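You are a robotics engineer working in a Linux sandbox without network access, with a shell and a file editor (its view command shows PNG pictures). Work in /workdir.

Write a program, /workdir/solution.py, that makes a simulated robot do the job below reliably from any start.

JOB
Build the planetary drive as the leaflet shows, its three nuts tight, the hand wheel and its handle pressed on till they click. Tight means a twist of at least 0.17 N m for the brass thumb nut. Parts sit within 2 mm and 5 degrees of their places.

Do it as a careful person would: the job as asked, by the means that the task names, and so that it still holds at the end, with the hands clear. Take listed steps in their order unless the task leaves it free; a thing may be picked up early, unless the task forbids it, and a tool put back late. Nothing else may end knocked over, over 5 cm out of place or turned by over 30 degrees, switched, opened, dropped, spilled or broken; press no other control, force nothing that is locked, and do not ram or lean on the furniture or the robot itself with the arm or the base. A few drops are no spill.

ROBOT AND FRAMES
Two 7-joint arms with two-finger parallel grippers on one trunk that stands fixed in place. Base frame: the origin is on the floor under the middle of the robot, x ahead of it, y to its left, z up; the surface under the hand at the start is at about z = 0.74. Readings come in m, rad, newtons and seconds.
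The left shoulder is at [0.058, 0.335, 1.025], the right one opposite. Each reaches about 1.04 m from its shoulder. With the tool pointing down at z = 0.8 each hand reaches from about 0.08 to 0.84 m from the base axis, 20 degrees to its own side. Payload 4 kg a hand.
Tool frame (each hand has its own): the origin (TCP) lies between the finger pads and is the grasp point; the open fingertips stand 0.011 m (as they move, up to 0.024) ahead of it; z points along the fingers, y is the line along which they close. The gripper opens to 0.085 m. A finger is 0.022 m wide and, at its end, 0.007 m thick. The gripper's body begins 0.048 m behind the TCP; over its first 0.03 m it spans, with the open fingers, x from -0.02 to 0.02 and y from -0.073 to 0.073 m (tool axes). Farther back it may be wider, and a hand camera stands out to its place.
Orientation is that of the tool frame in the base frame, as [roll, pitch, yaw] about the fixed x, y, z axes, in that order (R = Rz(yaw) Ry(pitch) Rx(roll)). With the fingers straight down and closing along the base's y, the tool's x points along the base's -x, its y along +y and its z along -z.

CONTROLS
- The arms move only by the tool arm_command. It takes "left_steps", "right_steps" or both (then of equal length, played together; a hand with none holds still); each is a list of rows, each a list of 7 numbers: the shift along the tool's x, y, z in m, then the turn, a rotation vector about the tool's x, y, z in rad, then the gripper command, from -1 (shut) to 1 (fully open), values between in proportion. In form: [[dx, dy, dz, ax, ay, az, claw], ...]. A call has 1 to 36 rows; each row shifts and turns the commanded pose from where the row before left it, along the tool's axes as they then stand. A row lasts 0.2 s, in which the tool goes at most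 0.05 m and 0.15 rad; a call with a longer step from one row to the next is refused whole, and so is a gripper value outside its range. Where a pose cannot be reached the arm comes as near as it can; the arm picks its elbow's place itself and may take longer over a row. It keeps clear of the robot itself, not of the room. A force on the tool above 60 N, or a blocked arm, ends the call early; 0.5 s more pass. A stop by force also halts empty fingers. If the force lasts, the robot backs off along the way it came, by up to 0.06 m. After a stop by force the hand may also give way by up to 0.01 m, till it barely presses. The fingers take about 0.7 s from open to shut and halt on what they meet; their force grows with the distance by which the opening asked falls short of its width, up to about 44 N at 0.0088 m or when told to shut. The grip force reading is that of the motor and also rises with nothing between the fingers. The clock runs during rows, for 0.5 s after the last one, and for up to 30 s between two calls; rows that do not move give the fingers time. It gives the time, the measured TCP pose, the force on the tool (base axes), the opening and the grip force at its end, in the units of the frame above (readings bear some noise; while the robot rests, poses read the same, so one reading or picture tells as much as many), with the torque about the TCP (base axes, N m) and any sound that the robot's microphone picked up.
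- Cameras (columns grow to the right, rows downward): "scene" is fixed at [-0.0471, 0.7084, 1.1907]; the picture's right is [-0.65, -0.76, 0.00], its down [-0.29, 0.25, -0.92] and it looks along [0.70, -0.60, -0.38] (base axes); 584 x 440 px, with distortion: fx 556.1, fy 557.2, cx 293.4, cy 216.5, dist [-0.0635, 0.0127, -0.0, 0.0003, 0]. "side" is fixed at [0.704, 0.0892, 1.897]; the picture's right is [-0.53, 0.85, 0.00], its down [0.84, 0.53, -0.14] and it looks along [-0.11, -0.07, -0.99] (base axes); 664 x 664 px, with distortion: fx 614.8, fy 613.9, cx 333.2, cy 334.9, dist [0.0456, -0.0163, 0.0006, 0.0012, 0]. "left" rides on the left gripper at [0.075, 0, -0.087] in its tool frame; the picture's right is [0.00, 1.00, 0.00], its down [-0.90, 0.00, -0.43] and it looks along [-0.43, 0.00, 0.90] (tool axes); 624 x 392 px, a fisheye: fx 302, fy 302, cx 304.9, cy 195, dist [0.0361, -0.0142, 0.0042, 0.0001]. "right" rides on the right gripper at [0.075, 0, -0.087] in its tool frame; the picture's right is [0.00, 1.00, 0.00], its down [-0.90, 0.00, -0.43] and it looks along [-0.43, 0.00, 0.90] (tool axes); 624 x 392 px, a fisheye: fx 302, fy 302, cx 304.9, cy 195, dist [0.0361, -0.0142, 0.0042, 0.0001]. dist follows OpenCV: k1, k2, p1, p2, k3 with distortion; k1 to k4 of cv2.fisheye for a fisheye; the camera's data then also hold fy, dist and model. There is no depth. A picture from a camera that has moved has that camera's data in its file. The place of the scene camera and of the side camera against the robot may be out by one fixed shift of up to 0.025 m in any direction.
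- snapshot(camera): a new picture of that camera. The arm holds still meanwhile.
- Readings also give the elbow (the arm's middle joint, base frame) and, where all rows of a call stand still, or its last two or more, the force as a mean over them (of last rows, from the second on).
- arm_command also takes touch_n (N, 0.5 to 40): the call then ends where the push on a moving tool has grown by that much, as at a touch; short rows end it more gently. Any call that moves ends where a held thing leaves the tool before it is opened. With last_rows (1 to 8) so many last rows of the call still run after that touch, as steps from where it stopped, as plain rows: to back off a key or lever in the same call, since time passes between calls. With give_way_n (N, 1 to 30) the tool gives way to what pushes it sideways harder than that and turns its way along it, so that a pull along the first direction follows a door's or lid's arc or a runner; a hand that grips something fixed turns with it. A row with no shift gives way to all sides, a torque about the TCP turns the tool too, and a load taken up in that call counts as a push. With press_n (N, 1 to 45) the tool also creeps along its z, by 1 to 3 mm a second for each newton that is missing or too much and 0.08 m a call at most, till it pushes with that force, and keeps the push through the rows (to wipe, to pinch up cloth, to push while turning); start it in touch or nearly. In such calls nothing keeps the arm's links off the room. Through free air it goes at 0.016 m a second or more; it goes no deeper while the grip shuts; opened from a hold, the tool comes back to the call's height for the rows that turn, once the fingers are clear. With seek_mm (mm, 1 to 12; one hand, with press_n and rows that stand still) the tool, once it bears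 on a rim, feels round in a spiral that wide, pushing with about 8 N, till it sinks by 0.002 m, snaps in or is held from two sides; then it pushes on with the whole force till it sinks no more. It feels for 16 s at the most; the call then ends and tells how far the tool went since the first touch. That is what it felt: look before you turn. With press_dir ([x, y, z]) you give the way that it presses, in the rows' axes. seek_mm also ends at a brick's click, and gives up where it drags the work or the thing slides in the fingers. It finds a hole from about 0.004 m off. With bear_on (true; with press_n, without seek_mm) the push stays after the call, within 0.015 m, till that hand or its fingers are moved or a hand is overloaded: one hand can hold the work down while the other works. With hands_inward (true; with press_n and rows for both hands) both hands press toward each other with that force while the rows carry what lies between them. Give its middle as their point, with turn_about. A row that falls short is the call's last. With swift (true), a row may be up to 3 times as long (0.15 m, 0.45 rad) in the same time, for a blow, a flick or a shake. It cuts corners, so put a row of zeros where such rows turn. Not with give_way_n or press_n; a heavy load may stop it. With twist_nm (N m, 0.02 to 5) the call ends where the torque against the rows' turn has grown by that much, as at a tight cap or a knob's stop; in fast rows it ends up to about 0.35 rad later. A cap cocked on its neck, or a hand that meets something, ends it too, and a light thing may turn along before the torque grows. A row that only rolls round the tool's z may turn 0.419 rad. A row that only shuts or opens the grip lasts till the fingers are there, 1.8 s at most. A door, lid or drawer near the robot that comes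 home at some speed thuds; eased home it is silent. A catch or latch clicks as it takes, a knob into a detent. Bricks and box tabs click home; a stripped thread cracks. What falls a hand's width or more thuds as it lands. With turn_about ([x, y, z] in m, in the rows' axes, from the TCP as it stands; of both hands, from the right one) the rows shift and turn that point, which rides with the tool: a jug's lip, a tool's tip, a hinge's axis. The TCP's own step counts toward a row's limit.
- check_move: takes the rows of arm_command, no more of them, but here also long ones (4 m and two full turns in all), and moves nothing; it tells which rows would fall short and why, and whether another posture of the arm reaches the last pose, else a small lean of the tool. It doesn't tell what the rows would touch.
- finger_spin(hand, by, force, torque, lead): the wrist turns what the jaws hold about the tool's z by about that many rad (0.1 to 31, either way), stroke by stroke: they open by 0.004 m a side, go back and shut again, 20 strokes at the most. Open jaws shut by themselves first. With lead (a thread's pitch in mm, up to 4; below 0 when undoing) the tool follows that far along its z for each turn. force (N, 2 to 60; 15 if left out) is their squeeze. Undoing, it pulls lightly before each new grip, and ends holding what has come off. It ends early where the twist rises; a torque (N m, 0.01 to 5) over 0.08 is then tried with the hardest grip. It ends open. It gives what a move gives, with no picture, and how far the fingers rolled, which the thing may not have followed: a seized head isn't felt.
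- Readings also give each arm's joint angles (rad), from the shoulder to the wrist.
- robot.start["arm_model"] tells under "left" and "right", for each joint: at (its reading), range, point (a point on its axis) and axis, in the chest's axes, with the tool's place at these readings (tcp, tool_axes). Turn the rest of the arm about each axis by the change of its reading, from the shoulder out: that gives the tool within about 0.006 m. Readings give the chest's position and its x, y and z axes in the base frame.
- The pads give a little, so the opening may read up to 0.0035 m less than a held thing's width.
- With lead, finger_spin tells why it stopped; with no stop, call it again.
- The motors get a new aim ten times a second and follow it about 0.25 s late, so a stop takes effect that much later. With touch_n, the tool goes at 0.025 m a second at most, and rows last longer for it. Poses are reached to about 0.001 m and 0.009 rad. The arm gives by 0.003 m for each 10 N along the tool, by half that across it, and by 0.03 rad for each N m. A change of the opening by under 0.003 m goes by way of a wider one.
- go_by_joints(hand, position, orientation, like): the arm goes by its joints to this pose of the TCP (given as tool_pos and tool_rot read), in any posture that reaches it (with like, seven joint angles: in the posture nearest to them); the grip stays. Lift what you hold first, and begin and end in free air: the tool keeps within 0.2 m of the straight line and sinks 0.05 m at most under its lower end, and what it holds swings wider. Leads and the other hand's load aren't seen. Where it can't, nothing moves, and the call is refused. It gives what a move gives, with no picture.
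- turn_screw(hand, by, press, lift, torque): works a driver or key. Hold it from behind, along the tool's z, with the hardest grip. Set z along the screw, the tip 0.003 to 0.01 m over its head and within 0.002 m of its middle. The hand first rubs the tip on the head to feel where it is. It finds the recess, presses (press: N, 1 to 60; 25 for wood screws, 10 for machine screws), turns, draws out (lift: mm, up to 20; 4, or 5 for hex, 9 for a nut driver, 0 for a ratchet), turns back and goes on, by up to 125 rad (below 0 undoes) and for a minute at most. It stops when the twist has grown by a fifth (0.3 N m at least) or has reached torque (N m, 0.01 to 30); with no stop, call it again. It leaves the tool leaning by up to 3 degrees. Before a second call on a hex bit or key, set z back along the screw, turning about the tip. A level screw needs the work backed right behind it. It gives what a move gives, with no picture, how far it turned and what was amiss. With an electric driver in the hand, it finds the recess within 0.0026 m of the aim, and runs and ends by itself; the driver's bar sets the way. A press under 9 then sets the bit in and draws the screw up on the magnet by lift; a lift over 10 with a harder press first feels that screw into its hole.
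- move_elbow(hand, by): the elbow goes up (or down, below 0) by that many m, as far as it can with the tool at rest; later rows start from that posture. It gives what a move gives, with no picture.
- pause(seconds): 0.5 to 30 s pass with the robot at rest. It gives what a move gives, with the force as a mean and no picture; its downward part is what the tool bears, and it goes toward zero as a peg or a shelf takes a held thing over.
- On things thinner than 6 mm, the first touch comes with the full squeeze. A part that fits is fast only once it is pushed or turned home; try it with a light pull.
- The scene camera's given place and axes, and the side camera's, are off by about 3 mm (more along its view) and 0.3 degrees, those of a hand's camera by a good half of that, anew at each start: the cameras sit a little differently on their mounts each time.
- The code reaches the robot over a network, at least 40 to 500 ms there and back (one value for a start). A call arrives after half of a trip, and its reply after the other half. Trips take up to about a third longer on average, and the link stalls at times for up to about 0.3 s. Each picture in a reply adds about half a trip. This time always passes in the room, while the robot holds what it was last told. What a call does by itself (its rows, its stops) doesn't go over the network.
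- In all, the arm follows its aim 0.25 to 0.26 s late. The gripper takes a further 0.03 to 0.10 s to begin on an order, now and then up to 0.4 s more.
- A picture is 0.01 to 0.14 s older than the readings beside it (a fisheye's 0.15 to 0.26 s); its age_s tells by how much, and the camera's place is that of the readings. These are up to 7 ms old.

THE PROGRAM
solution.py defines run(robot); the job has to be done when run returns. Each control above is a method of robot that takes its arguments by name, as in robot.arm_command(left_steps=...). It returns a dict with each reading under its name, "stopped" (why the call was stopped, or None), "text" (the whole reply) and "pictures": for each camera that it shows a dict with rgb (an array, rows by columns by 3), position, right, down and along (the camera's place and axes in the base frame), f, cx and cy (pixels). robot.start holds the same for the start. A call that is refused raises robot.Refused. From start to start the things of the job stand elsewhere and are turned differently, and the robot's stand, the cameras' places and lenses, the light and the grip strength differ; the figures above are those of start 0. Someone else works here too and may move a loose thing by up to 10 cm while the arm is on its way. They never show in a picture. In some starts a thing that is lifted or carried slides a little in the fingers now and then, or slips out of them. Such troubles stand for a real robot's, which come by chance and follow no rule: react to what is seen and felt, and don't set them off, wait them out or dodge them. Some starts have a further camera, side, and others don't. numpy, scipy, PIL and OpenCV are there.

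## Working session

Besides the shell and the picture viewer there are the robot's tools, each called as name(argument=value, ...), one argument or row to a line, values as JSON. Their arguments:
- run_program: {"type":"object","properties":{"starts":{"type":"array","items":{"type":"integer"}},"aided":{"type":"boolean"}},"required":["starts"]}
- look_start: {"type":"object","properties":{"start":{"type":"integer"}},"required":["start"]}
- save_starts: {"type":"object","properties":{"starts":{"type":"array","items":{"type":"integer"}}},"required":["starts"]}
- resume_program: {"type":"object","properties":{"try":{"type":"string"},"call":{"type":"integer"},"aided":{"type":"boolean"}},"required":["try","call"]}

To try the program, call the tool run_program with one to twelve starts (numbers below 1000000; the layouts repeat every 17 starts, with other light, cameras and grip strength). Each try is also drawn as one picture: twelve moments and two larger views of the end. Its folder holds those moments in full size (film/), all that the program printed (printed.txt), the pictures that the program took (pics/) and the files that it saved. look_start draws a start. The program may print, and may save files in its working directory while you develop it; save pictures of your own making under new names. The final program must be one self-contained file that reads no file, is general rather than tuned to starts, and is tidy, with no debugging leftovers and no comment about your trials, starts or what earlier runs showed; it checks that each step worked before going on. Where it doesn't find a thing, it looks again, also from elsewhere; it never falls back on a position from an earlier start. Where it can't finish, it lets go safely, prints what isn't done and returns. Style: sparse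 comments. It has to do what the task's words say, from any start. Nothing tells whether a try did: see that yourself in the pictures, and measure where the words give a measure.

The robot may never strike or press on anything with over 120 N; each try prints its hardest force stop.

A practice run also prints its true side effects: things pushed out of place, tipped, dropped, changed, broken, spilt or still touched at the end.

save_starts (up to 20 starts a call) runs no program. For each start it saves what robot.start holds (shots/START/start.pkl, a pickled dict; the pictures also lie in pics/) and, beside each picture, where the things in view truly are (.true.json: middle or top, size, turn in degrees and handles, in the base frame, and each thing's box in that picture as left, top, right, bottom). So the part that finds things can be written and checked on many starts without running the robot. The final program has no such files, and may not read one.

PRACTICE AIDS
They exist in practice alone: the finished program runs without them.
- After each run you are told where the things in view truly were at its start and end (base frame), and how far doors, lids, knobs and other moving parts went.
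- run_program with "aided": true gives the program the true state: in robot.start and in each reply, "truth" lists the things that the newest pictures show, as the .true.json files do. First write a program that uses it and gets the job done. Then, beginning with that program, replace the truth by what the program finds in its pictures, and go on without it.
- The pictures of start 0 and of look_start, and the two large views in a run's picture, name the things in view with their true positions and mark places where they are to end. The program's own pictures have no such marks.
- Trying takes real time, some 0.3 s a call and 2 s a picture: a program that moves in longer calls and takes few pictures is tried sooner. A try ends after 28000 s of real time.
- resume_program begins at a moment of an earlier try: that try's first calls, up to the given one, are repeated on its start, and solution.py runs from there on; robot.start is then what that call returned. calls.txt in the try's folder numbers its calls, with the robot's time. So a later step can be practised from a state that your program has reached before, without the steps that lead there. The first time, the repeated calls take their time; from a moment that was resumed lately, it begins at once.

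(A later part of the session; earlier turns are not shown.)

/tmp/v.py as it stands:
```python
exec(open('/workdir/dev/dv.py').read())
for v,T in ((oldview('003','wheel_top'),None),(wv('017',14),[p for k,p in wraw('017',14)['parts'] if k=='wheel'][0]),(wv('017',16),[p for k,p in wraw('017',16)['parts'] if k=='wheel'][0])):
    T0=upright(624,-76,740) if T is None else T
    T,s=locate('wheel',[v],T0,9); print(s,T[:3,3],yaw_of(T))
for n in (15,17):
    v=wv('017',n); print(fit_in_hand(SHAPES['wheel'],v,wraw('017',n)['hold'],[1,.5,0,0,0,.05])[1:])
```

```bash
cd /workdir && cat src/g_plan.py src/h_bench.py src/i_hand.py
```

```text
# ---------------------------------------------------------------- planning

ROUND = tuple(np.arange(24) * np.pi / 12)
# Where the fingertips go on each part: (point, yaws of the tool there) pairs, and the width that they meet.
GRIPS = {
    'bearing': ([((0, 0, 3.5), ROUND)], 26),
    'pulley carrier': ([((0, 0, 22), ROUND)], 10),
    'ring': ([(polar(STUD_CIRCLE, a) + 12 * UP, (a - np.pi / 2, a + np.pi / 2)) for a in SPOKES], 18),
    'planet': ([((0, 0, 11.3), ROUND)], 16),
    'sun carrier': ([((0, 0, 28), ROUND)], 10),
    'sun': ([((0, 0, 27), ROUND)], 10),
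    'bridge': ([(polar(29, a) + 8 * UP, (a, a + np.pi)) for a in SPOKES], 10),
    'nut': ([((0, 0, 7.5), ROUND)], 24),
    'wheel': ([((0, 0, 3), ROUND)], 54),
    'handle': ([((0, 0, 12), ROUND)], 19),
}
SPARE = 9.0
SLIGHT = np.radians([0, 3, 6, 9, 12])
STEEP = np.radians([0, 6, 12, 18, 24, 30, 36, 42, 48])


class Part:
    def __init__(self, kind, pose):
        self.kind, self.pose = kind, pose

    @property
    def shape(self):
        return SHAPES[self.kind]

    @property
    def place(self):
        return self.pose[:3, 3]

    @property
    def width(self):
        return GRIPS[self.kind][1]


def grasp_at(point, yaw, pitch, width):
    """The tool's frame with its fingertips at a point. A leaning pad keeps its lower corner at that level."""
    corner = np.sign(pitch) * min(11, 2 / (abs(np.sin(pitch)) + 1e-6))
    T = tool_frame(point + UP * corner * np.sin(pitch), yaw, pitch)
    return T @ frame([corner - 11 * np.sign(pitch), 0, -fingertip(width)])


def grasps(kind, leans):
    places, width = GRIPS[kind]
    return [grasp_at(point, yaw, pitch, width) for point, yaws in places for yaw in yaws for pitch in {*leans, *-leans}]


def alike(kind, T):
    """The poses in which a part sits the same as at T."""
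    period = PERIOD[kind] or np.pi / 12
    return [T @ upright(0, 0, 0, turn) for turn in np.arange(0, 2 * np.pi - 0.01, period)]


def crowding(T, opening, points):
    """Cost of the hand's nearness to the points and the table."""
    corners = hand_corners(T, opening)
    if corners[apply(inverse(T), corners)[:, 2] < -5, 2].min() < TABLE + 10:
        return np.inf
    gap = clearance(T, opening, points)
    return np.inf if gap < 1 else 0.25 * max(7 - gap, 0) ** 2 + 0.03 * max(15 - gap, 0)


def turning(arm, A, B):
    return 0.4 * abs(arm.yaw_and_lean(A)[0] - arm.yaw_and_lean(B)[0])


def leaning(T):
    return 15 * np.arccos(np.clip(-T[2, 2], -1, 1))


def cheapest(options, extra):
    """The (cost, option) with the least cost once extra(option), which is dear to work out, is added."""
    best = np.inf, None
    for cost, option in sorted(options, key=lambda o: o[0]):
        if cost >= best[0]:
            break
        cost += extra(option, best[0] - cost)
        if cost < best[0]:
            best = cost, option
    return best


class Target:
    """Equally good poses for a part, each to be reached from `rise` above and with room to turn it by `turn`."""

    def __init__(self, kind, goals, rise, points, turn=0.0):
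        self.opening, self.goals, self.rise, self.known = GRIPS[kind][1] + 6, goals, rise, {}
        self.turned = upright(0, 0, 0, -turn)
        self.points = points[np.linalg.norm(points[:, :2] - goals[0][:2, 3], axis=1) < 300]

    def crowding(self, T):
        key = tuple(np.rint(T[:3] * [50, 50, 50, 1]).ravel())
            self.known[key] = crowding(T, self.opening, self.points)

    def best(self, arm, grasp, start):
        """(cost, goal) for a hand that comes from `start` and has the part in this grasp."""
        options = [(turning(arm, start, goal @ grasp), goal) for goal in self.goals
                   if arm.stretch(shifted(goal @ grasp, self.rise * UP)) <= REACH + 2 and arm.reaches(goal @ grasp)
                   and arm.reaches(goal @ self.turned @ grasp)]
        return cheapest(options, lambda goal, _: self.crowding(goal @ grasp))


def best_grasp(arms, part, leans, points, onward):
    """The (cost, (arm, grasp)) for taking a part; onward(arm, grasp) is the cost of what follows."""
    own = part.shape.hull[::2]
    points = points[np.linalg.norm(points[:, :2] - part.place[:2], axis=1) < 330]
    options = [(leaning(H) + turning(arm, arm.aim, part.pose @ H) + penalty, (arm, H))
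               for H in grasps(part.kind, leans) for arm, penalty in arms if arm.reaches(part.pose @ H)]

    def extra(option, budget):
        arm, H = option
        cost = onward(arm, H)
        if cost >= budget or clearance(H, part.width + SPARE, own) < 0.3:
            return np.inf
        return cost + crowding(part.pose @ H, part.width + SPARE, points)

    return cheapest(options, extra)


class Relief:
    """Heights of the points' surroundings, widened by a margin."""
    CELL, CORNER = 4.0, np.array([-200.0, -1000.0])

    def __init__(self, points, margin):
        self.heights = np.full((400, 500), TABLE, np.float32)
        np.maximum.at(self.heights, self.cells(points), points[:, 2])
        size = 2 * int(margin / self.CELL) + 1
        self.heights = cv2.dilate(self.heights, cv2.getStructuringElement(cv2.MORPH_ELLIPSE, (size, size)))

    def cells(self, points):
        return tuple(np.clip(np.rint((points[:, :2] - self.CORNER) / self.CELL).astype(int), 0, [399, 499]).T)

    def depth(self, points):
        """How far the points would have to rise to be above it."""
        return (self.heights[self.cells(points)] - points[:, 2]).max()


def hand_points(opening):
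    points = []
    for low, high in hand_boxes(opening):
        lines = [np.linspace(a, b, int((b - a) / 12) + 2) for a, b in zip(low, high)]
        grid = np.stack(np.meshgrid(*lines), -1).reshape(-1, 3)
        points.append(grid[((grid == low) | (grid == high)).any(1)])
    return np.vstack(points)


def route(arm, goal, points):
    """Poses from the arm's aim to over `goal` that keep the hand and its load clear. A load is carried low."""
    relief = Relief(points, 20)
    body = np.vstack([hand_points(w) for w in {round(arm.opening), round(arm.opening if arm.held else arm.asked)}])
    if arm.held:
        body = np.vstack([body, apply(arm.hold, arm.held.shape.hull[::3] * [1, 1, 0])])

    def lifted(T, z):
        return arm.leaned(frame([*T[:2, 3], z], T[:3, :3]))

    def profile(corners):
        poses = corners[:1] + [T for A, B in zip(corners, corners[1:]) for T in arm.between(A, B, 10, 0.045)]
        z = np.array([T[2, 3] for T in poses])
        if arm.held:
            z[1:-1] = z.min()
        slope = 12 * np.abs(np.subtract.outer(*[np.arange(len(z))] * 2))
        for _ in range(3):
            z = z + [max(relief.depth(apply(lifted(T, h), body)) + 15, 0) for T, h in zip(poses, z)]
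            z = (grey_closing(z, 11, mode='nearest') - slope).max(1)
        return len(z) + 0.5 * np.sum(z > TABLE + 190) + np.abs(np.diff(z)).sum() / 15, [lifted(T, h) for T, h in zip(poses, z)]

    ways = [[arm.aim, goal]]
    x = min(arm.aim[0, 3], goal[0, 3], 740)
    if max(arm.aim[0, 3], goal[0, 3]) > 780:
        ways.append([arm.aim] + [shifted(T, [x - T[0, 3], 0, 0]) for T in ways[0] if T[0, 3] > x] + [goal])
    return min(map(profile, ways), key=lambda way: way[0])[1]


# ---------------------------------------------------------------- the bench and what lies on it

STOCK = {'ring': 2, 'bridge': 1, 'sun carrier': 1, 'planet': 6, 'sun': 1, 'handle': 1, 'nut': 3, 'wheel': 1,
         'pulley carrier': 1, 'bearing': 2}


class Bench:
    """Both arms and what they have seen."""

    def __init__(self, robot):
        self.robot = robot
        self.arms = [Arm(robot, 'left'), Arm(robot, 'right')]
        self.active = None
        self.base = self.leaflet = self.border = None
        self.loose, self.built = [], []
        self.clutter = np.zeros((0, 3))

    def obstacles(self, *without):
        parts = [p for p in [self.base] + self.built + self.loose if p and p not in without]
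        sheet = [] if self.leaflet is None else [apply(self.leaflet, Sheet().hull)]
        return np.vstack([apply(p.pose, p.shape.hull) for p in parts] + sheet + [self.clutter])

    def travel(self, arm, T, opening=None, rest=1):
        if self.active is not arm:
            for other in self.arms:
                if other is not arm:
                    self.park(other)
            self.active = arm
        self.go(arm, T, opening, rest)

    def go(self, arm, T, opening=None, rest=1):
        T = arm.leaned(T)
        if opening is not None:
            arm.asked = opening
        path, speed = route(arm, T, self.obstacles(arm.held)), 150 if arm.held else 240
        rows = arm.rows(path, speed)
        if path[-1][2, 3] > T[2, 3] + 0.01:
            rows += [arm.row()] + arm.rows([T], speed, path[-1])
        if not arm.send(rows + [arm.row()] * rest):
            raise Trouble(f'the {arm.side} hand was stopped: {arm.reply["stopped"]}')
        if np.linalg.norm(arm.tool[:3, 3] - T[:3, 3]) > 10:
            raise Trouble(f'the {arm.side} hand fell short')
        arm.trim()

    def park(self, arm):
        place = np.array([300, 480 * arm.sign, 1000])
        if np.linalg.norm(arm.aim[:3, 3] - place) > 20:
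            self.go(arm, arm.facing(place, np.clip(arm.wound(arm.aim), 0.5, 4.0)), rest=0)

    def look_from(self, arm, place, wound=0.1, pitch=0.0):
        self.travel(arm, arm.facing(place, wound, pitch), opening=85)
        return arm.look()

    def sweep(self, arm, shift=0.0):
        """Pictures of the table on this arm's side."""
        x, y = self.base.place[:2]
        y += 250 * arm.sign + shift
        return [self.look_from(arm, [x + ahead, y, TABLE + up - abs(shift)], pitch=pitch)
                for ahead, up, pitch in ((-250, 220, 0.0), (-90, 225, 0.1), (50, 240, 0.4))]

    def circle_base(self, arm):
        place = self.base.place + 150 * UP
        inward = polar(-max(apart(place, arm.shoulder) - 690, 0), arm.bearing(place))
        return [self.look_from(arm, place + inward, wound) for wound in (0.1, 1.7, 3.2, 4.6)]

    def survey(self):
        views = [[arm.view(self.robot.start)] if arm.side in self.robot.start['pictures'] else [] for arm in self.arms]
        for place in ([450, 130, 1020], [480, 0, 960], [520, 200, 980], [500, -150, 980]):
            views[0].append(self.look_from(self.arms[0], np.array(place, float), pitch=0.2))
            found = Chart(sum(views, []), (350, -400), (900, 450)).find('base', 1, least=0.22)
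            if found:
                break
        else:
            raise Trouble('the base was not found')
        self.base = Part('base', upright(*found[0][:3, 3], wrap(yaw_of(found[0]), THIRD)))
        near = []
        for arm, group in zip(self.arms, views):
            group += self.sweep(arm)
            near.append(self.circle_base(arm))
            group += near[-1]
        self.base.pose, mounts, score = calibrate([g[-7:] for g in views], self.base.pose)
        log('base', np.round(self.base.place, 2), yaw_of(self.base.pose), score)
        if score < 0.3:
            raise Trouble('the base does not look as it should')
        for arm, group, mount in zip(self.arms, views, mounts):
            arm.mount = mount
            log(np.round(mount[:3, 3] - MOUNT[:3, 3], 2), np.round(1000 * rotvec(mount[:3, :3] @ MOUNT[:3, :3].T), 1))
            for view in group:
                view.mount = mount
        views = sum(views, [])
        self.leaflet = find_leaflet(views, self.base.pose)
        self.take_stock(views)

    def take_stock(self, views, centre=None, radius=None):
        """Finds the loose parts anew, all over the table or within `radius` of `centre`."""
        low, high = self.base.place[:2] + [-385, -620], self.base.place[:2] + [350, 515]
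        if centre is not None:
            low, high = np.maximum(low, centre[:2] - radius), np.minimum(high, centre[:2] + radius)
        chart = Chart(views, low, high)
        if self.border is None:
            self.border = chart.border()
        self.loose = [p for p in self.loose if p in (a.held for a in self.arms)
                      or not ((p.place[:2] > low + 10) & (p.place[:2] < high - 10)).all()]
        chart.close(self.obstacles(), 7)
        for kind, count in STOCK.items():
            count -= sum(p.kind == kind for p in self.loose + self.built)
            if count > 0:
                self.loose += [Part(kind, T) for T in chart.find(kind, count, self.border)]
        if centre is None and self.border is not None:
            foreign = chart.open & (chart.points[..., 1] < self.border - 25) & (chart.blend('clutter') > 0.5)
            self.clutter = chart.points[foreign][::2] + 35 * UP


# ---------------------------------------------------------------- taking, carrying and setting down

class Handler(Bench):
    def arm_costs(self):
        return [(arm, 0 if arm is self.active else 1.5) for arm in self.arms]

    def plan_direct(self, part, target):
        """(cost, (arm, grasp)) for taking the part to the target in one grip."""
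        return best_grasp(self.arm_costs(), part, SLIGHT, self.obstacles(part),
                          lambda arm, H: target.best(arm, H, part.pose @ H)[0])

    def free_spots(self, part):
        points = self.obstacles(part)[::3, :2]
        spots = np.mgrid[self.base.place[0] - 300:self.base.place[0] - 60:20, -240:330:20].reshape(2, -1).T
        room = cKDTree(points).query(spots)[0] - part.shape.radius
        cost = np.linalg.norm(spots - self.base.place[:2] + [150, 0], axis=1) + 8 * np.maximum(55 - room, 0)
        spots = spots[np.argsort(cost)][room[np.argsort(cost)] > 20][:40:4]
        return [Target(part.kind, alike('nut', upright(*spot, TABLE))[::2], 20, self.obstacles(part)) for spot in spots]

    def plan_relay(self, part):
        """(cost, (arm, grasp)) for moving the part to a spot that is handier."""
        spots = self.free_spots(part)
        return best_grasp(self.arm_costs(), part, STEEP, self.obstacles(part),
                          lambda arm, H: self.best_spot(arm, H, part.pose @ H, spots)[0])

    @staticmethod
    def best_spot(arm, grasp, start, spots):
        for rank, spot in enumerate(spots):
            cost, goal = spot.best(arm, grasp, start)
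            if goal is not None:
                return cost + 0.3 * rank, goal
        return np.inf, None

    def fetch(self, kind, target):
        """Takes a part of this kind in a grip that serves for the target. Gives the arm that holds it."""
        for _ in range(4):
            parts = [p for p in self.loose if p.kind == kind]
            if not parts:
                raise Trouble(f'no {kind} in sight')
            plans = [(*self.plan_direct(p, target), p) for p in parts]
            cost, choice, part = min(plans, key=lambda plan: plan[0])
            log('direct', [float(round(p[0], 1)) for p in plans])
            if cost > 9:
                plans = [(*self.plan_relay(p), p) for p in parts]
                relay = min(plans, key=lambda plan: plan[0])
                log('relay', [float(round(p[0], 1)) for p in plans])
                if relay[0] + 6 < cost:
                    self.pick(relay[2], *relay[1])
                    self.set_down(relay[1][0])
                    continue
            if choice is None:
                raise Trouble(f'no way to grip the {kind}')
            self.pick(part, *choice)
            return choice[0]
        raise Trouble(f'the {kind} stays out of reach')

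    def neighbours(self, part):
        return [(p.shape, p.pose) for p in [self.base] + self.built + self.loose
                if p is not part and apart(p.place, part.place) < p.shape.radius + part.shape.radius + 60]

    def pick(self, part, arm, grasp):
        T = part.pose @ grasp
        log('pick', part.kind, arm.side, np.round(part.place), 'yaw', round(arm.yaw_and_lean(T)[0], 2), 'lean', round(np.degrees(leaning(T) / 15)))
        points = self.obstacles()
        above = next(S for S in (arm.leaned(shifted(T, up * UP)) for up in range(30, 200, 10))
                     if clearance(S, 85, points) > 12 and S[2, 3] - T[2, 3] > part.shape.height - 10)
        self.travel(arm, above, opening=85)
        view = arm.look()
        pose, score = locate(part.kind, [view], part.pose, 9, self.neighbours(part), any_turn=PERIOD[part.kind] == TOOTH)
        match = colour_match(part.kind, [view], pose)
        log(f'  seen {np.round(pose[:3, 3] - part.place, 1)} score {score:.2f} colour {match:.2f}')
        if score * match < 0.3:
            raise Trouble(f'the {part.kind} is not where it was')
        turned = pose @ upright(0, 0, 0, -yaw_of(inverse(part.pose) @ pose) * (PERIOD[part.kind] == TOOTH))
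        T, part.pose = turned @ grasp, pose
        arm.move(arm.leaned(shifted(T, (above[2, 3] - T[2, 3]) * UP)), opening=part.width + SPARE, rest=1)
        rise = min(max(part.shape.height + TABLE - (T[2, 3] - fingertip(part.width)) + 4, 12), 22)
        arm.move(shifted(T, rise * UP))
        arm.settle(shifted(T, rise * UP), 1.2, 2)
        if not arm.move(shifted(arm.aim, -UP * (arm.tool[2, 3] - T[2, 3])), touch_n=5) and arm.tool[2, 3] > T[2, 3] + 2.5:
            raise Trouble(f'the fingers met something over the {part.kind}')
        arm.grip(0)
        log(f'  gripped {arm.opening:.1f} err {np.round(arm.tool[:3, 3] - T[:3, 3], 1)} F {arm.force}')
        if not -4 < arm.opening - part.width < 2:
            raise Trouble(f'the {part.kind} is not between the fingers')
        hold = inverse(arm.tool) @ part.pose
        grip_point = apply(hold @ inverse(part.pose) @ T, [0, 0, 24])
        arm.held, arm.hold = part, shifted(hold, [0, -grip_point[1], 0])
        self.lift(arm, 25)

    def lift(self, arm, by):
        if not arm.move(arm.leaned(shifted(arm.aim, by * UP)), speed=120):
            raise Trouble(f'the {arm.side} hand was stopped: {arm.reply["stopped"]}')

    def check_hold(self, arm):
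        """Measures how the part lies in the fingers."""
        part, view = arm.held, arm.look()
        if arm.opening < part.width - 5:
            raise Trouble(f'the {part.kind} has slipped out')
        T = arm.tool @ arm.hold
        turns = np.arange(-5, 6) * min(0.05, 1.5 / part.shape.radius) * bool(PERIOD[part.kind])
        found, support = search(part.shape, [view], T, 4, np.unique(turns), axes=np.array([arm.tool[:3, 1], np.cross(arm.tool[:3, 1], T[:3, 2])]))
        spin = 0.05 * bool(PERIOD[part.kind])
        fixed = fit_in_hand(part.shape, view, arm.hold, [1, 0.5, 0, 0, 0, spin])
        start = inverse(arm.tool) @ found
        moved = fit_in_hand(part.shape, view, start, [1, 0.5, 0, 0, 0, spin])
        free = fit_in_hand(part.shape, view, max(fixed, moved, key=lambda f: f[2])[0], [1, 0.5, 1, 0.002, 0.03, spin])
        for name, (hold, x, score) in (('fixed', fixed), ('moved', moved), ('free', free)):
            d = inverse(arm.hold) @ hold
            log(f'  hold {name} {np.round(hold[:3, 3] - arm.hold[:3, 3], 2)} {np.round(np.degrees(rotvec(hold[:3, :3] @ arm.hold[:3, :3].T)), 1)} score {score:.2f}')
        fixed = moved if moved[2] > fixed[2] + 0.03 else fixed
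        hold, x, score = free if part.kind in ('ring', 'bridge') or free[2] > fixed[2] + 0.08 else fixed
        if score > 0.3:
            arm.hold = hold

    def release(self, arm, pose):
        part = arm.held
        arm.grip(part.width + 6)
        part.pose, arm.held = pose, None
        return part

    def set_down(self, arm):
        part = arm.held
        goal = self.best_spot(arm, inverse(arm.hold), arm.aim, self.free_spots(part))[1]
        if goal is None:
            raise Trouble(f'no room to set down the {part.kind}')
        T = goal @ inverse(arm.hold)
        log('set down at', np.round(goal[:3, 3]))
        self.travel(arm, shifted(T, 12 * UP))
        arm.move(shifted(T, -4 * UP), touch_n=3)
        pose = arm.tool @ arm.hold
        log('  down', np.round(pose[:3, 3] - goal[:3, 3], 1), arm.reply['stopped'])
        self.release(arm, upright(*pose[:2, 3], TABLE, yaw_of(pose)))
        self.lift(arm, part.shape.height + 15)
```

```bash
cd /workdir && cat dev/z_dev.py dev/main1.py dev/build.py dev/sub.py dev/v.py dev/dv.py; ls runs | tail -12
```

```text
import pickle as _pk, base64 as _b64, time as _time, traceback as _tb
np.set_printoptions(suppress=True, linewidth=200)
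_LOG=open('log.txt','w')
_C=[0,0.0]
def log(*a): print(f'[{_C[0]} {_C[1]:.0f}s]',*a,file=_LOG,flush=True)
_N=[0]
_view=Arm.view
def _view2(self,reply):
    v=_view(self,reply); _N[0]+=1; v.n=_N[0]
    _pk.dump(dict(png=cv2.imencode('.png',v.rgb)[1],f=v.focal[0],fy=v.focal[1],cx=v.centre[0],cy=v.centre[1],dist=v.dist,tool=v.tool,mount=v.mount,opening=v.opening,side=self.side,
        held=self.held and self.held.kind,hold=self.hold,parts=[(p.kind,p.pose) for p in _J[0].built+_J[0].loose+[_J[0].base] if p] if _J else []),open(f'w_{_N[0]:03d}.pkl','wb'))
    log(f'   (look {_N[0]} {self.side})',np.round(self.reply.get(self.side+'_joint angles',[0]),1))
    return v
Arm.view=_view2
_J=[]
class Spy:
    def __init__(s,r): s.r=r; s.start=r.start; s.Refused=r.Refused
    def __getattr__(s,k):
        f=getattr(s.r,k)
        def g(**kw):
            o=f(**kw); _C[0]+=1; _C[1]=o.get('time',_C[1])
            extra=[l for l in o['text'].split('\n') if not l.startswith(('time:','left_','right_','chest ')) and 'joints allow' not in l and k!='snapshot']
            if extra: log('   !',k,[e.replace('the force on the tool changed by as much as was asked; the commanded pose now lies on the row\'s line, as far along as the tool got','touch') for e in extra])
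            return o
        return g
def dump(job,name):
    st=dict(call=_C[0],base=job.base.pose,leaflet=job.leaflet,border=job.border,clutter=job.clutter.astype(np.float32),loose=[(p.kind,p.pose) for p in job.loose],built=[(p.kind,p.pose) for p in job.built],
        active=job.arms.index(job.active),arms=[(a.mount,a.aim,a.asked,job.loose.index(a.held) if a.held else None,a.hold) for a in job.arms],shoulders=[a.shoulder for a in job.arms])
    _pk.dump(st,open(f'state_{name}.pkl','wb')); log('STATE',name,'call',_C[0])
def restore(robot,blob):
    st=_pk.loads(_b64.b64decode(blob))
    job=Job(robot); _C[0]=st['call']
    job.base=Part('base',st['base']); job.leaflet=st['leaflet']; job.border=st['border']; job.clutter=st['clutter']
    job.loose=[Part(*p) for p in st['loose']]; job.built=[Part(*p) for p in st['built']]; job.active=job.arms[st['active']]
    for a,(m,aim,asked,held,hold) in zip(job.arms,st['arms']):
        a.mount,a.aim,a.asked,a.hold=m,aim,asked,hold; a.held=None if held is None else job.loose[held]
        if np.linalg.norm(a.aim[:3,3]-a.tool[:3,3])>6 or np.abs(a.aim-a.tool)[:3,:3].max()>0.03: log('DIVERGED',a.side,np.round(a.aim-a.tool,2)[:3].ravel()); a.aim=a.tool
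    return job
_send=Arm.send
def _send2(self,rows,**o):
    want=self.aim
    for r in rows: want=want@frame(1000*np.array(r[:3]),rot(r[3:6]))
    ok=_send(self,rows,**o)
    if VERBOSE: log('      .',self.side[0],len(rows),o or '',np.round(self.tool[:3,3]-want[:3,3],1),np.round(1000*rotvec(self.tool[:3,:3]@want[:3,:3].T)),'F',self.force,'w',round(self.opening,1))
    return ok
Arm.send=_send2
VERBOSE=False
def where(arm, goal):
    E = arm.tool @ arm.hold
    return f'{np.round(E[:3, 3] - goal[:3, 3], 2)} rot {np.round(np.degrees(rotvec(E[:3, :3] @ goal[:3, :3].T)), 1)} F {arm.force} w {arm.opening:.1f}'
def run(robot):
    robot=Spy(robot)
    job=restore(robot,BLOB) if BLOB else Job(robot); _J.append(job)
    try:
        if not BLOB: job.survey(); dump(job,'00')
        for i,step in enumerate(job.steps()):
            if i<len(job.built): continue
            log('=====',i,step.kind)
            job.attempt(step); dump(job,f'{i+1:02d}')
        job.park(job.active); print('done')
    except Exception:
        log(_tb.format_exc()); print(_tb.format_exc()[-300:])
import sys,glob,base64,pickle
# usage: build.py main.py [state.pkl]
s=''.join(open(f).read() for f in sorted(glob.glob('/workdir/src/[a-y]_*.py')))+open('/workdir/dev/z_dev.py').read()
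blob=None
if len(sys.argv)>2:
    b=open(sys.argv[2],'rb').read(); blob=base64.b64encode(b).decode(); print('call',pickle.loads(b)['call'])
s+=f'\nBLOB={blob!r}\n'+open(sys.argv[1]).read()
open('/workdir/solution.py','w').write(s); compile(s,'s','exec')
def sub(f,a,b):
    f='/workdir/src/'+f if '/' not in f else f
    s=open(f).read(); assert s.count(a)==1,(f,s.count(a),a); open(f,'w').write(s.replace(a,b))
def cut(f,a,b,new):
    f='/workdir/src/'+f if '/' not in f else f
    s=open(f).read(); i=s.index(a); j=s.index(b,i) if b else len(s); open(f,'w').write(s[:i]+new+s[j:])
exec(open('/workdir/dev/dv.py').read())
D=sys.argv[1]
grid([wv(D,int(n)).rgb for n in sys.argv[2:]],2)
import sys,glob,pickle; sys.path.insert(0,'/workdir/dev')
for f in sorted(glob.glob('/workdir/src/[a-e]_*.py')): exec(open(f).read())
from PIL import Image
from geo import grid
def _mount():
    a=np.array([-np.sin(0.4446),0,np.cos(0.4446)]); r=np.array([0,1.,0])
    return frame([75.2,0,-87.4],np.array([r,np.cross(a,r),a]).T)
MOUNT0=_mount()
def camT(c): return frame(np.array(c['position'])*1000,Rotation.from_matrix(np.array([c['right'],c['down'],c['along']]).T).as_matrix())
def pk(D,t): return pickle.load(open(glob.glob(f'/workdir/runs/{D}*/v_{t}.pkl')[0],'rb'))
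def oldview(D,t,mount=None,src='cam'):
    c=pk(D,t)
    tool=camT(c)@inverse(MOUNT0) if src=='cam' else frame(c['p']*1000,c['R'])
    return View(c,tool,MOUNT0 if mount is None else mount,c.get('w',0.085)*1000)
def overlay(shape,T,v,size=420,others=(),margin=1.15):
    p,d=visible_edges(shape,T,v,others)
    uv=v.project(apply(T,p)) if len(p) else v.project(T[None,:3,3])
    lo,hi=uv.min(0),uv.max(0); c=(lo+hi)/2; h=max((hi-lo).max()/2*margin+3,20); s=size/(2*h)
    M=np.array([[s,0,size/2-s*c[0]],[0,s,size/2-s*c[1]]])
    im=cv2.warpAffine(v.rgb,M,(size,size),flags=cv2.INTER_CUBIC)
    im=((im/255.)**0.8*255).astype(np.uint8)
    for q in uv*s+M[:,2]: cv2.circle(im,(int(q[0]*16),int(q[1]*16)),14,(255,0,255),-1,cv2.LINE_AA,4)
    return im
def rundir(D): return sorted(glob.glob(f'/workdir/runs/{D}*'))[0]
def wv(D,n):
    c=pickle.load(open(f'{rundir(D)}/w_{n:03d}.pkl','rb')); c['rgb']=cv2.imdecode(c['png'],1)
    v=View(c,c['tool'],c['mount'],c['opening']); v.side=c['side']; return v
def wraw(D,n): return pickle.load(open(f'{rundir(D)}/w_{n:03d}.pkl','rb'))
def show(D,n,kind=None,size=460,T=None,margin=1.25):
    v=wv(D,n); c=wraw(D,n)
    if kind is None and c['held']: kind,T=c['held'],v.tool@c['hold']
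    elif T is None:
        ps=[p for k,p in c['parts'] if k==kind]; T=min(ps,key=lambda p:apart(p[:3,3],v.tool[:3,3]))
    im=overlay(SHAPES[kind],T,v,size,margin=margin); cv2.putText(im,f'{n} {kind}',(4,16),0,0.55,(255,255,0),1); return im
015_start17
016_start17
017_start17
018_start17
019_start17
020_start17
021_start35
021_start36
021_start39
021_start42
021_start43
021_start48
```

```bash
cd /workdir && grep -v "look \|hold fixed\|hold moved\|hold free" runs/021_start39/log.txt | sed -n '20,200p' | cut -c1-220
```

```text
[38 80s]   gripped 25.8 err [-0.6  0.5 -0. ] F [ 0.4 -1.2  0.3]
[43 87s]   over seat: yaw -4.19 lean 0 miss 0.43 [-0.38 -0.13 11.23] rot [ 0. -0. -0.] F [-0.1  0.4 -0.1] w 25.8
[44 89s]   lowered [-0.11  0.15  0.13] rot [-0.   0.1 -0. ] F [-1.8 -1.8  6. ] w 25.8
[48 95s]   built bearing [-0.62  0.27  0.68] yaw 0.0 score 0.69
[48 95s] STATE 01 call 48
[48 95s] ===== 1 pulley carrier
[48 95s] direct [0.0]
[48 95s] pick pulley carrier right [403. 170. 740.] yaw -4.17 lean 0
[50 98s]   seen [-0.6  0.3  0. ] score 0.57 colour 1.00
[54 104s]   gripped 10.1 err [0.2 0.3 0.2] F [ 0.  -1.2 -0.3]
[60 113s]   over seat: yaw -4.18 lean 0 miss 0.34 [-0.34  0.04  8.33] rot [ 0.3  0.  -0. ] F [-0.4 -0.3 -0.7] w 10.1
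[61 114s]   lowered [0.11 0.26 0.53] rot [ 0.2 -0.  -0. ] F [-1.3 -0.5  6.4] w 10.1
[65 120s]   built pulley carrier [-0.28  0.62  0.64] yaw -0.0 score 0.62
[65 120s]   carrier by 0.1 to 0.1 score 0.55
[65 120s] STATE 02 call 65
[65 120s] ===== 2 ring
[65 120s] direct [4.3, 3.9]
[65 120s] pick ring left [735. 161. 740.] yaw 4.58 lean 0
[68 129s]   seen [0.7 0.3 0. ] score 0.66 colour 1.00
[72 135s]   gripped 18.0 err [-0.2 -0.3  0.2] F [ 0.1  0.5 -0.2]
[76 141s]   over seat: yaw 3.66 lean 0 miss 0.49 [-0.45 -0.18 67.38] rot [ 0.1  0.2 -0. ] F [ 0.3  0.7 -0.3] w 18.0
[77 145s]   lowered [-0.12  0.25 -0.2 ] rot [ 0.   0.1 -0. ] F [-1.4  1.8  6.3] w 18.0
[81 150s]   built ring [-0.38  0.42  0.19] yaw 0.1 score 0.68
[81 150s]   carrier by -0.2 to -0.0 score 0.65
[81 150s] STATE 03 call 81
[81 150s] ===== 3 planet
[81 150s] direct [4.9, 5.4, 4.9, 4.9, 7.0, 7.0]
[81 150s] pick planet left [557. 157. 740.] yaw 3.62 lean 9
[83 155s]   seen [-0.   0.2  0. ] score 0.58 colour 1.00
[87 161s]   gripped 15.4 err [ 0.1 -0.3  1. ] F [0.2 0.3 0.8]
[91 167s]   over seat: yaw 3.41 lean 9 miss 0.43 [ 0.42 -0.09 19.13] rot [ 0.  -0.  -0.3] F [0.4 0.7 0. ] w 15.4
[92 169s]   lowered [ 1.05  0.72 -2.17] rot [ 0.  -0.1 -0.3] F [-0.2  1.7  3.8] w 15.4
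[96 174s]   built planet [-0.84 -0.8   0.25] yaw 4.1 score 0.58
[96 174s]   carrier by 2.7 to 2.6 score 0.52
[96 174s] STATE 04 call 96
[96 174s] ===== 4 planet
[96 174s] direct [5.2, 6.1, 5.2, 7.3, 7.3]
[96 174s] pick planet left [499.  68. 740.] yaw 3.39 lean 9
[98 179s]   seen [0. 0. 0.] score 0.59 colour 1.00
[102 185s]   gripped 16.0 err [ 0.2 -0.7 -0.1] F [-0.4 -0.2  0.9]
[111 196s]   over seat: yaw 3.85 lean 9 miss 0.48 [-0.06  0.43 20.53] rot [-0.  -0.   0.3] F [-0.2  0.9  1.5] w 16.0
[112 198s]   lowered [-0.65 -0.39 -1.27] rot [-0.1 -0.1  0.2] F [-1.6  1.1  5.8] w 16.0
[116 204s]   built planet [ 0.53  0.52 -0.25] yaw 0.5 score 0.60
[116 204s]   carrier by -2.4 to 0.3 score 0.50
[116 204s] STATE 05 call 116
[116 204s] ===== 5 planet
[116 204s] direct [5.6, 5.8, 7.1, 7.1]
[116 204s] pick planet left [477. -96. 740.] yaw 3.38 lean 9
[118 208s]   seen [-0.3 -0.2  0. ] score 0.54 colour 1.00
[122 214s]   gripped 15.3 err [-0.1  0.1  0.3] F [ 0.2 -0.3  1. ]
[126 220s]   over seat: yaw 2.87 lean 9 miss 0.24 [-0.05  0.07 20.63] rot [ 0.1 -0.   0. ] F [ 0.2  1.1 -0.8] w 15.3
[127 222s]   lowered [ 1.61 -1.32 -2.25] rot [-0.  -0.3 -0. ] F [ 0.8 -1.3  3.3] w 15.3
[131 227s]   built planet [-0.17  0.59  0.09] yaw -3.1 score 0.56
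[131 227s]   carrier by -2.8 to -2.5 score 0.50
[131 227s] STATE 06 call 131
[131 227s] ===== 6 sun carrier
[131 227s] direct [2.0]
[131 227s] pick sun carrier right [ 427. -264.  740.] yaw -4.48 lean 0
[134 234s]   seen [-0.6  0.   0. ] score 0.54 colour 1.00
[138 240s]   gripped 9.4 err [ 0.7 -0.6  1.2] F [ 0.4  0.7 -0.3]
[147 252s]   over seat: yaw -3.57 lean 0 miss 0.31 [ 0.17  0.24 16.93] rot [-0.   0.1  0.1] F [ 0.7 -0.3  0.1] w 9.4
[148 254s]    ! arm_command ['stopped in row 1 (right hand): touch']
[148 254s]   lowered [ 1.16  0.6  10.03] rot [ 0.2 -0.1  0.2] F [ 0.2  0.4 -0.3] w 9.4
[149 272s]    ! arm_command ['the right tool went since the first touch: [0.0023, 0.0011, -0.0031]']
[149 272s]   sought [3.06 1.26 6.33] rot [-0.3  0.1 -0.3] F [-2.5 -0.5  8.3] w 9.9
[150 289s]    ! arm_command ['the right tool went since the first touch: [-0.0021, 0.0009, -0.0011]']
[150 289s]   sought [0.97 2.05 5.43] rot [-0.4  0.  -0.9] F [-2.8 -3.4 10.6] w 9.7
[150 289s] TROUBLE the sun carrier does not go down
[151 290s] set down at [455.  60. 740.]
[153 295s]   down [-0.8  0.4 -4.1] None
[155 297s] direct [0.2]
[155 297s] pick sun carrier right [454.  60. 740.] yaw -3.4 lean 0
[157 299s]   seen [-0.2  0.2  0. ] score 0.50 colour 1.00
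[161 305s]   gripped 9.9 err [-0.8  0.7 -0.3] F [ 0.  -0.3  0.8]
[170 316s]   over seat: yaw -3.57 lean 0 miss 0.84 [-0.67  0.47 17.43] rot [-0.1  0.3 -0. ] F [-0.7 -0.2 -0.2] w 9.9
[171 318s]    ! arm_command ['stopped in row 1 (right hand): touch']
[171 318s]   lowered [1.04 1.05 9.83] rot [-0.1  0.  -0. ] F [0.6 0.  0.2] w 9.9
[172 336s]    ! arm_command ['the right tool went since the first touch: [0.002, -0.0003, -0.0025]']
[172 336s]   sought [2.46 0.59 7.34] rot [ 0.  -0.1 -0.9] F [-2.  -0.7  7.3] w 9.9
[173 353s]    ! arm_command ['the right tool went since the first touch: [0.0011, 0.0017, 0.0]']
[173 353s]   sought [3.12 1.48 7.24] rot [-0.6  0.6 -1.1] F [-6.7 -1.3 10.4] w 9.9
[173 353s] TROUBLE the sun carrier does not go down
[174 354s] set down at [455.  60. 740.]
[176 359s]    ! arm_command ['stopped in row 1 (right hand): touch']
[176 359s]   down [ 1.9 -0.2 -2.6] stopped in row 1 (right hand): the force on the tool changed by as much as was asked; the commanded pose now lies on the row's line, as far along as the tool got
[178 362s] direct [0.2]
[178 362s] pick sun carrier right [457.  60. 740.] yaw -3.39 lean 0
[180 363s]   seen [-0.6  0.1  0. ] score 0.52 colour 1.00
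[184 369s]   gripped 9.6 err [-0.6 -1.1 -0.7] F [-0.6  0.2  0.3]
[191 378s]   over seat: yaw -3.58 lean 0 miss 0.38 [ 0.32 -0.2  16.43] rot [-0.  -0.1  0.2] F [-0.2 -1.   0.3] w 9.6
[192 380s]    ! arm_command ['stopped in row 1 (right hand): touch']
[192 380s]   lowered [1.42 0.5  9.83] rot [-0.  -0.1  0.2] F [-0.4  0.2  0.8] w 9.6
[193 397s]    ! arm_command ['the right tool went since the first touch: [0.0011, -0.001, -0.0021]']
[193 397s]   sought [ 1.83 -0.34  7.43] rot [ 0.4  0.3 -0.2] F [-3.   1.6  7.1] w 9.6
[194 414s]    ! arm_command ['the right tool went since the first touch: [-0.0002, 0.0021, 0.0]']
[194 414s]   sought [1.76 1.32 7.23] rot [-0.2  0.2 -1. ] F [-3.1 -3.5  9.3] w 9.6
[194 414s] TROUBLE the sun carrier does not go down
[195 416s] set down at [455.  60. 740.]
[197 421s]    ! arm_command ['stopped in row 1 (right hand): touch']
[197 421s]   down [ 0.3 -0.4 -2.1] stopped in row 1 (right hand): the force on the tool changed by as much as was asked; the commanded pose now lies on the row's line, as far along as the tool got
[199 423s] Traceback (most recent call last):
  File "solution.py", line 1517, in run
    job.attempt(step); dump(job,f'{i+1:02d}')
    ~~~~~~~~~~~^^^^^^
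  File "solution.py", line 1450, in attempt
    raise Trouble(f'the {step.kind} could not be fitted')
<run_path>.Trouble: the sun carrier could not be fitted
```

```bash
cd /workdir && grep -n "look \|hold " runs/021_start39/log.txt | sed -n '30,80p' | cut -c1-160; grep -v "look \|hold fixed\|hold moved\|hold free" runs/021_start43/log.txt | sed -n '30,260p' | grep -v "direct\|seen\|STATE" | cut -c1-180
```

```text
67:[68 129s]    (look 24 left) [ 0.5  1.   0.6  1.1 -0.6  1.2 -1.4]
70:[75 139s]    (look 25 left) [ 0.7  0.8  0.5  1.2 -0.4  1.2 -0.8]
71:[75 139s]   hold fixed [-0.14  0.1   0.  ] [ 0.  -0.   0.2] score 0.74
72:[75 139s]   hold moved [-0.14  0.1   0.  ] [ 0.  -0.   0.2] score 0.74
73:[75 139s]   hold free [-0.25  0.27  0.26] [ 0.  -0.2  0.2] score 0.76
76:[81 150s]    (look 26 left) [ 0.7  0.8  0.5  1.1 -0.4  1.2 -0.8]
83:[83 155s]    (look 27 left) [ 0.7  0.8  0.5  1.7 -0.3  0.7 -0.6]
86:[90 166s]    (look 28 left) [ 0.8  0.9  0.4  1.1 -0.3  1.  -0.6]
87:[90 166s]   hold fixed [0.04 0.33 0.01] [-0.1  0.   0.7] score 0.50
88:[90 166s]   hold moved [0.04 0.33 0.01] [-0.1  0.   0.7] score 0.50
89:[90 166s]   hold free [-0.11  0.36  0.5 ] [-0.1  0.7  0.6] score 0.52
92:[96 174s]    (look 29 left) [ 0.8  0.9  0.5  1.1 -0.3  1.2 -0.6]
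99:[98 179s]    (look 30 left) [ 0.7  0.8  0.3  1.5 -0.4  1.1 -0.4]
102:[105 189s]    (look 31 left) [ 0.7  1.   0.4  1.  -0.5  1.3 -1. ]
103:[105 189s]   hold fixed [-0.34  0.17  0.05] [0.1 0.  0.7] score 0.59
104:[105 189s]   hold moved [-0.34  0.15  0.05] [0.1 0.  0.9] score 0.60
105:[105 189s]   hold free [-0.47  0.17  0.06] [ 0.1 -0.5  0.7] score 0.60
108:[116 204s]    (look 32 left) [ 0.7  0.9  0.4  0.9 -0.5  1.4 -1. ]
115:[118 208s]    (look 33 left) [ 1.1  0.9  0.5  1.4 -0.3  0.9 -0.9]
118:[125 218s]    (look 34 left) [ 0.7  1.   0.3  1.1 -0.2  1.  -0.2]
119:[125 218s]   hold fixed [0.26 0.37 0.04] [ 0.   0.  -0.2] score 0.49
120:[125 218s]   hold moved [0.24 0.4  0.04] [ 0.   0.  -0.2] score 0.49
121:[125 218s]   hold free [ 0.67  0.38 -0.44] [ 0.   0.7 -0.2] score 0.51
124:[131 227s]    (look 35 left) [ 0.7  0.9  0.3  1.  -0.2  1.1 -0.2]
131:[134 234s]    (look 36 right) [ 0.2  0.5 -0.   2.1  0.   0.6 -1.5]
134:[141 246s]    (look 37 right) [ 0.4  1.  -0.2  0.9  0.2  1.2 -1. ]
135:[141 246s]   hold fixed [ 0.05  0.45 -0.  ] [0.  0.  0.3] score 0.49
136:[141 246s]   hold moved [0.05 0.46 0.  ] [0.  0.  0.3] score 0.49
137:[141 246s]   hold free [-0.27  0.48  0.46] [ 0.  -0.2  0.3] score 0.49
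150:[157 299s]    (look 38 right) [ 0.7  0.8 -0.2  1.4  0.2  1.  -1.1]
153:[164 309s]    (look 39 right) [ 0.5  1.  -0.2  1.   0.1  1.2 -1. ]
154:[164 309s]   hold fixed [-0.05  0.42 -0.  ] [0.  0.  0.1] score 0.50
155:[164 309s]   hold moved [-0.05  0.42 -0.  ] [-0.   0.   0.1] score 0.50
156:[164 309s]   hold free [-0.21  0.39  0.56] [0.  0.2 0.1] score 0.51
170:[180 363s]    (look 40 right) [ 0.7  0.8 -0.1  1.4  0.1  1.  -1.1]
173:[187 373s]    (look 41 right) [ 0.5  1.  -0.1  1.   0.1  1.2 -1. ]
174:[187 373s]   hold fixed [-0.13  0.45 -0.  ] [-0.   0.   0.1] score 0.49
175:[187 373s]   hold moved [-0.12  0.45  0.  ] [-0.  0.  0.] score 0.50
176:[187 373s]   hold free [-0.21  0.46  0.33] [0.  0.1 0.1] score 0.50
[61 122s]   over seat: yaw 4.18 lean 0 miss 0.13 [0.03 0.11 8.76] rot [-0.2 -0.1  0. ] F [-0.3 -0.6  0.5] w 10.0
[62 124s]   lowered [-0.2  -0.12  0.26] rot [-0.2  0.1 -0. ] F [-2.6  0.3  7.9] w 10.0
[66 130s]   built pulley carrier [-0.73 -0.25 -0.4 ] yaw -0.1 score 0.62
[66 130s]   carrier by -0.2 to -0.2 score 0.59
[66 130s] ===== 2 ring
[66 130s] pick ring left [423. 221. 740.] yaw 3.7 lean 0
[68 134s] TROUBLE the ring is not where it was
[74 150s] ring 0.67(358,249)
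[74 150s] pick ring left [358. 249. 740.] yaw 3.8 lean 0
[80 160s]   gripped 18.0 err [-0.1  0.1 -0.1] F [-1.2 -0.5  0. ]
[85 168s]   over seat: yaw 3.67 lean 0 miss 0.31 [ 0.24 -0.06 67.21] rot [-0.   0.2 -0.1] F [-0.6  0.6 -0.4] w 18.0
[86 172s]   lowered [0.32 0.88 0.34] rot [ 0.2 -0.4 -0.1] F [-2.4  0.7  7.6] w 18.0
[90 178s]   built ring [-0.22  0.73  0.34] yaw 0.0 score 0.67
[90 178s]   carrier by -0.1 to -0.2 score 0.61
[90 178s] ===== 3 planet
[90 178s] pick planet left [478.  80. 740.] yaw 3.66 lean 9
[96 189s]   gripped 15.1 err [-0.5  0.1  0.6] F [-0.8 -0.1  0.7]
[103 198s]   over seat: yaw 3.43 lean 9 miss 0.43 [-0.21 -0.37 19.67] rot [ 0.3  0.  -0.3] F [-0.1  0.4  0.7] w 15.1
[104 200s]   lowered [ 0.88 -0.61 -0.92] rot [ 0.2 -0.1 -0.2] F [-0.5  0.5  5.2] w 15.1
[108 206s]   built planet [ 0.48 -0.86 -0.12] yaw -0.9 score 0.64
[108 206s]   carrier by -2.2 to -2.4 score 0.55
[108 206s] ===== 4 planet
[108 206s] pick planet left [ 572. -157.  740.] yaw 3.62 lean 6
[114 217s]   gripped 15.9 err [ 0.2  0.1 -0.6] F [ 0.1 -0.5 -0.9]
[122 228s]   over seat: yaw 3.75 lean 6 miss 0.46 [ 0.13 -0.44 19.66] rot [ 0.1  0.1 -0.2] F [ 0.1 -0.6 -0.1] w 15.9
[123 230s]   lowered [ 0.73 -0.34 -0.74] rot [ 0.1  0.1 -0.2] F [-3.   0.5  6.2] w 15.9
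[127 236s]   built planet [ 0.75 -0.39 -0.52] yaw -0.2 score 0.62
[127 236s]   carrier by 1.2 to -1.2 score 0.51
[127 236s] ===== 5 planet
[127 236s] pick planet left [760. -15. 740.] yaw 2.86 lean 12
[135 249s]   gripped 15.2 err [-0.5  0.2  0.5] F [ 0.3 -0.7 -0.2]
[139 255s]   over seat: yaw 2.93 lean 12 miss 0.37 [-0.09  0.36 19.57] rot [ 0.2 -0.1  0. ] F [ 0.  -0.3  0.4] w 15.2
[140 257s]   lowered [ 0.29 -1.36 -1.22] rot [ 0.2 -0.2  0. ] F [ 0.5 -0.4  3.3] w 15.2
[144 262s]   built planet [-0.12  0.71  0.06] yaw 0.3 score 0.58
[144 262s]   carrier by -2.9 to -4.1 score 0.48
[144 262s] ===== 6 sun carrier
[144 262s] pick sun carrier left [643. -56. 740.] yaw 2.95 lean 0
[150 273s]   gripped 10.1 err [-0.3  0.4  0.6] F [0.6 0.5 0.8]
[154 280s]   over seat: yaw 3.91 lean 0 miss 0.20 [ 0.18  0.06 16.16] rot [-0.   0.1 -0. ] F [-0.2  0.3  0.4] w 10.1
[155 282s]    ! arm_command ['stopped in row 1 (left hand): touch']
[155 282s]   lowered [0.73 0.09 9.67] rot [-0.  -0.2  0.1] F [-0.7  0.2  0.6] w 10.1
[156 292s]    ! arm_command ['the left tool went since the first touch: [0.0012, -0.0019, -0.0108]', 'stopped in row 3 (left hand): it sank and bears again, or is held from two sid
[156 292s]   sought [ 0.83 -1.87 -1.23] rot [ 0.6  1.1 -0.1] F [-0.2 -0.3 -0.6] w 10.1
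[160 298s]   built sun carrier [ 0.57 -0.54 -0.44] yaw 6.1 score 0.59
[160 298s]   carrier by 6.1 to -10.1 score 0.53
[160 298s] ===== 7 ring
[160 298s] pick ring left [699. 297. 740.] yaw 3.93 lean 0
[166 308s]   gripped 17.2 err [ 0.5 -0.1  0. ] F [0.2 0.  0.2]
[175 320s]   over seat: yaw 4.71 lean 0 miss 0.60 [-0.18  0.31 43.6 ] rot [-0.   0.4  0.2] F [-1.1 -0.5 -0.8] w 17.2
[176 323s]   lowered [0.2  0.26 0.19] rot [-0.2  0.1  0.1] F [1.1 0.2 6.6] w 17.2
[180 328s]   built ring [-0.01 -0.25  0.02] yaw 0.4 score 0.67
[180 328s]   carrier by -0.2 to -10.4 score 0.55
[180 328s] ===== 8 planet
[180 328s] pick planet right [ 672. -381.  740.] yaw -3.56 lean 9
[187 344s]   gripped 16.0 err [0.3 0.6 0.6] F [ 0.2 -0.1  0.6]
[192 353s]   over seat: yaw -2.26 lean 9 miss 0.43 [ 0.15  0.3  18.17] rot [-0.1 -0.1 -0.1] F [ 0.2 -0.6 -0.1] w 16.0
[193 355s]    ! arm_command ['stopped in row 1 (right hand): touch']
[193 355s]   lowered [1.39 0.84 8.6 ] rot [ 0.3 -0.5 -0. ] F [-0.3 -0.8  1.2] w 16.0
[194 366s]    ! arm_command ['the right tool went since the first touch: [0.0004, -0.0001, -0.011]', 'stopped in row 3 (right hand): it sank and bears again, or is held from two si
[194 366s]   sought [ 1.82  1.13 -2.8 ] rot [ 0.5 -0.2 -0.5] F [0.  0.6 1.2] w 16.0
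[198 373s]   built planet [-0.68 -1.09  0.2 ] yaw -0.1 score 0.58
[198 373s]   carrier by -0.5 to -10.9 score 0.49
[198 373s] ===== 9 planet
[198 373s] pick planet right [ 720. -204.  740.] yaw -2.93 lean 6
[204 384s]   gripped 15.4 err [ 0.3 -0.5 -0.6] F [ 0.  -0.2  0.6]
[209 392s]   over seat: yaw -3.29 lean 6 miss 0.47 [ 0.23  0.41 19.59] rot [ 0.   0.4 -0.2] F [-0.1 -0.9  0.8] w 15.4
[210 394s]    ! arm_command ['stopped in row 1 (right hand): touch']
[210 394s]   lowered [-0.63  1.76 10.2 ] rot [0.3 0.7 0.1] F [-1.4  0.2  2. ] w 14.9
[211 412s]    ! arm_command ['the right tool went since the first touch: [-0.002, 0.0008, -0.002]']
[211 412s]   sought [-2.29  2.49  8.01] rot [ 0.6  0.6 -0.7] F [-1.4  0.6  8.7] w 14.9
[212 429s]    ! arm_command ['the right tool went since the first touch: [-0.0034, -0.0005, 0.0001]']
[212 429s]   sought [-5.2   2.17  8.15] rot [ 0.9 -0.5  1.3] F [6.6 2.3 5.9] w 14.9
[212 429s] TROUBLE the planet does not go down
[213 430s] set down at [475. 140. 740.]
[215 434s]    ! arm_command ['stopped in row 1 (right hand): touch']
[215 434s]   down [-6.1 -2.9  3.3] stopped in row 1 (right hand): the force on the tool changed by as much as was asked; the commanded pose now lies on the row's line, as far along
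[217 437s] pick planet right [469. 137. 740.] yaw -3.4 lean 6
[223 445s]   gripped 14.7 err [-0.5  0.2  0.9] F [ 0.5 -0.1  0.7]
[230 454s]   over seat: yaw -3.40 lean 6 miss 0.46 [ 0.25  0.32 18.46] rot [-0.1  0.   0.3] F [ 0.8  0.2 -0.5] w 14.7
[231 456s]    ! arm_command ['stopped in row 1 (right hand): touch']
[231 456s]   lowered [-1.07  1.82 14.47] rot [0.2 0.1 0.4] F [-0.8 -0.1  0.6] w 14.7
[232 459s]    ! arm_command ['the right tool went since the first touch: [0.0003, 0.0006, -0.0046]', 'stopped in row 3 (right hand): it sank and bears again, or is held from two si
[232 459s]   sought [-1.33  2.39  9.64] rot [-0.   1.5  0.1] F [ 0.  -0.5  2.6] w 14.7
[233 477s]    ! arm_command ['the right tool went since the first touch: [-0.0002, -0.0023, -0.0012]']
[233 477s]   sought [-1.17  0.95  8.12] rot [ 0.5  1.  -1. ] F [5.  1.  8.2] w 14.7
[233 477s] TROUBLE the planet does not go down
[234 478s] set down at [475. 140. 740.]
[236 482s]    ! arm_command ['stopped in row 1 (right hand): touch']
[236 482s]   down [-4.4 -2.4  2.3] stopped in row 1 (right hand): the force on the tool changed by as much as was asked; the commanded pose now lies on the row's line, as far along
[238 485s] pick planet right [471. 138. 740.] yaw -3.38 lean 6
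[244 493s]   gripped 15.2 err [ 0.4 -0.3  0.2] F [-0.8 -0.1  0.4]
[248 499s]   over seat: yaw -3.30 lean 6 miss 0.47 [ 0.12  0.45 19.17] rot [-0.1  0.1  0. ] F [ 0.9 -0.1 -0.5] w 15.2
[249 501s]    ! arm_command ['stopped in row 1 (right hand): touch']
[249 501s]   lowered [-0.34  0.74 10.07] rot [-0.1  0.   0. ] F [-0.2  0.4  1.5] w 15.2
[250 514s]    ! arm_command ['the right tool went since the first touch: [-0.0028, -0.008, -0.002]']
[250 514s]   sought [-2.92 -7.02  7.34] rot [-0.4 -0.4  3.3] F [ 2.3 -4.   9.1] w 14.7
[251 524s]    ! arm_command ['the right tool went since the first touch: [0.0013, -0.0092, 0.0005]']
[251 524s]   sought [ -1.66 -15.71   7.75] rot [ 0.2 -0.3  4.5] F [3.1 2.5 8.9] w 14.7
[251 524s] TROUBLE the planet does not go down
[252 525s] set down at [475. 140. 740.]
[254 529s]    ! arm_command ['stopped in row 1 (right hand): touch']
[254 529s]   down [-3.3 -2.5  4. ] stopped in row 1 (right hand): the force on the tool changed by as much as was asked; the commanded pose now lies on the row's line, as far along
[256 532s] Traceback (most recent call last):
  File "solution.py", line 1517, in run
    job.attempt(step); dump(job,f'{i+1:02d}')
    ~~~~~~~~~~~^^^^^^
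  File "solution.py", line 1450, in attempt
    raise Trouble(f'the {step.kind} could not be fitted')
<run_path>.Trouble: the planet could not be fitted
```

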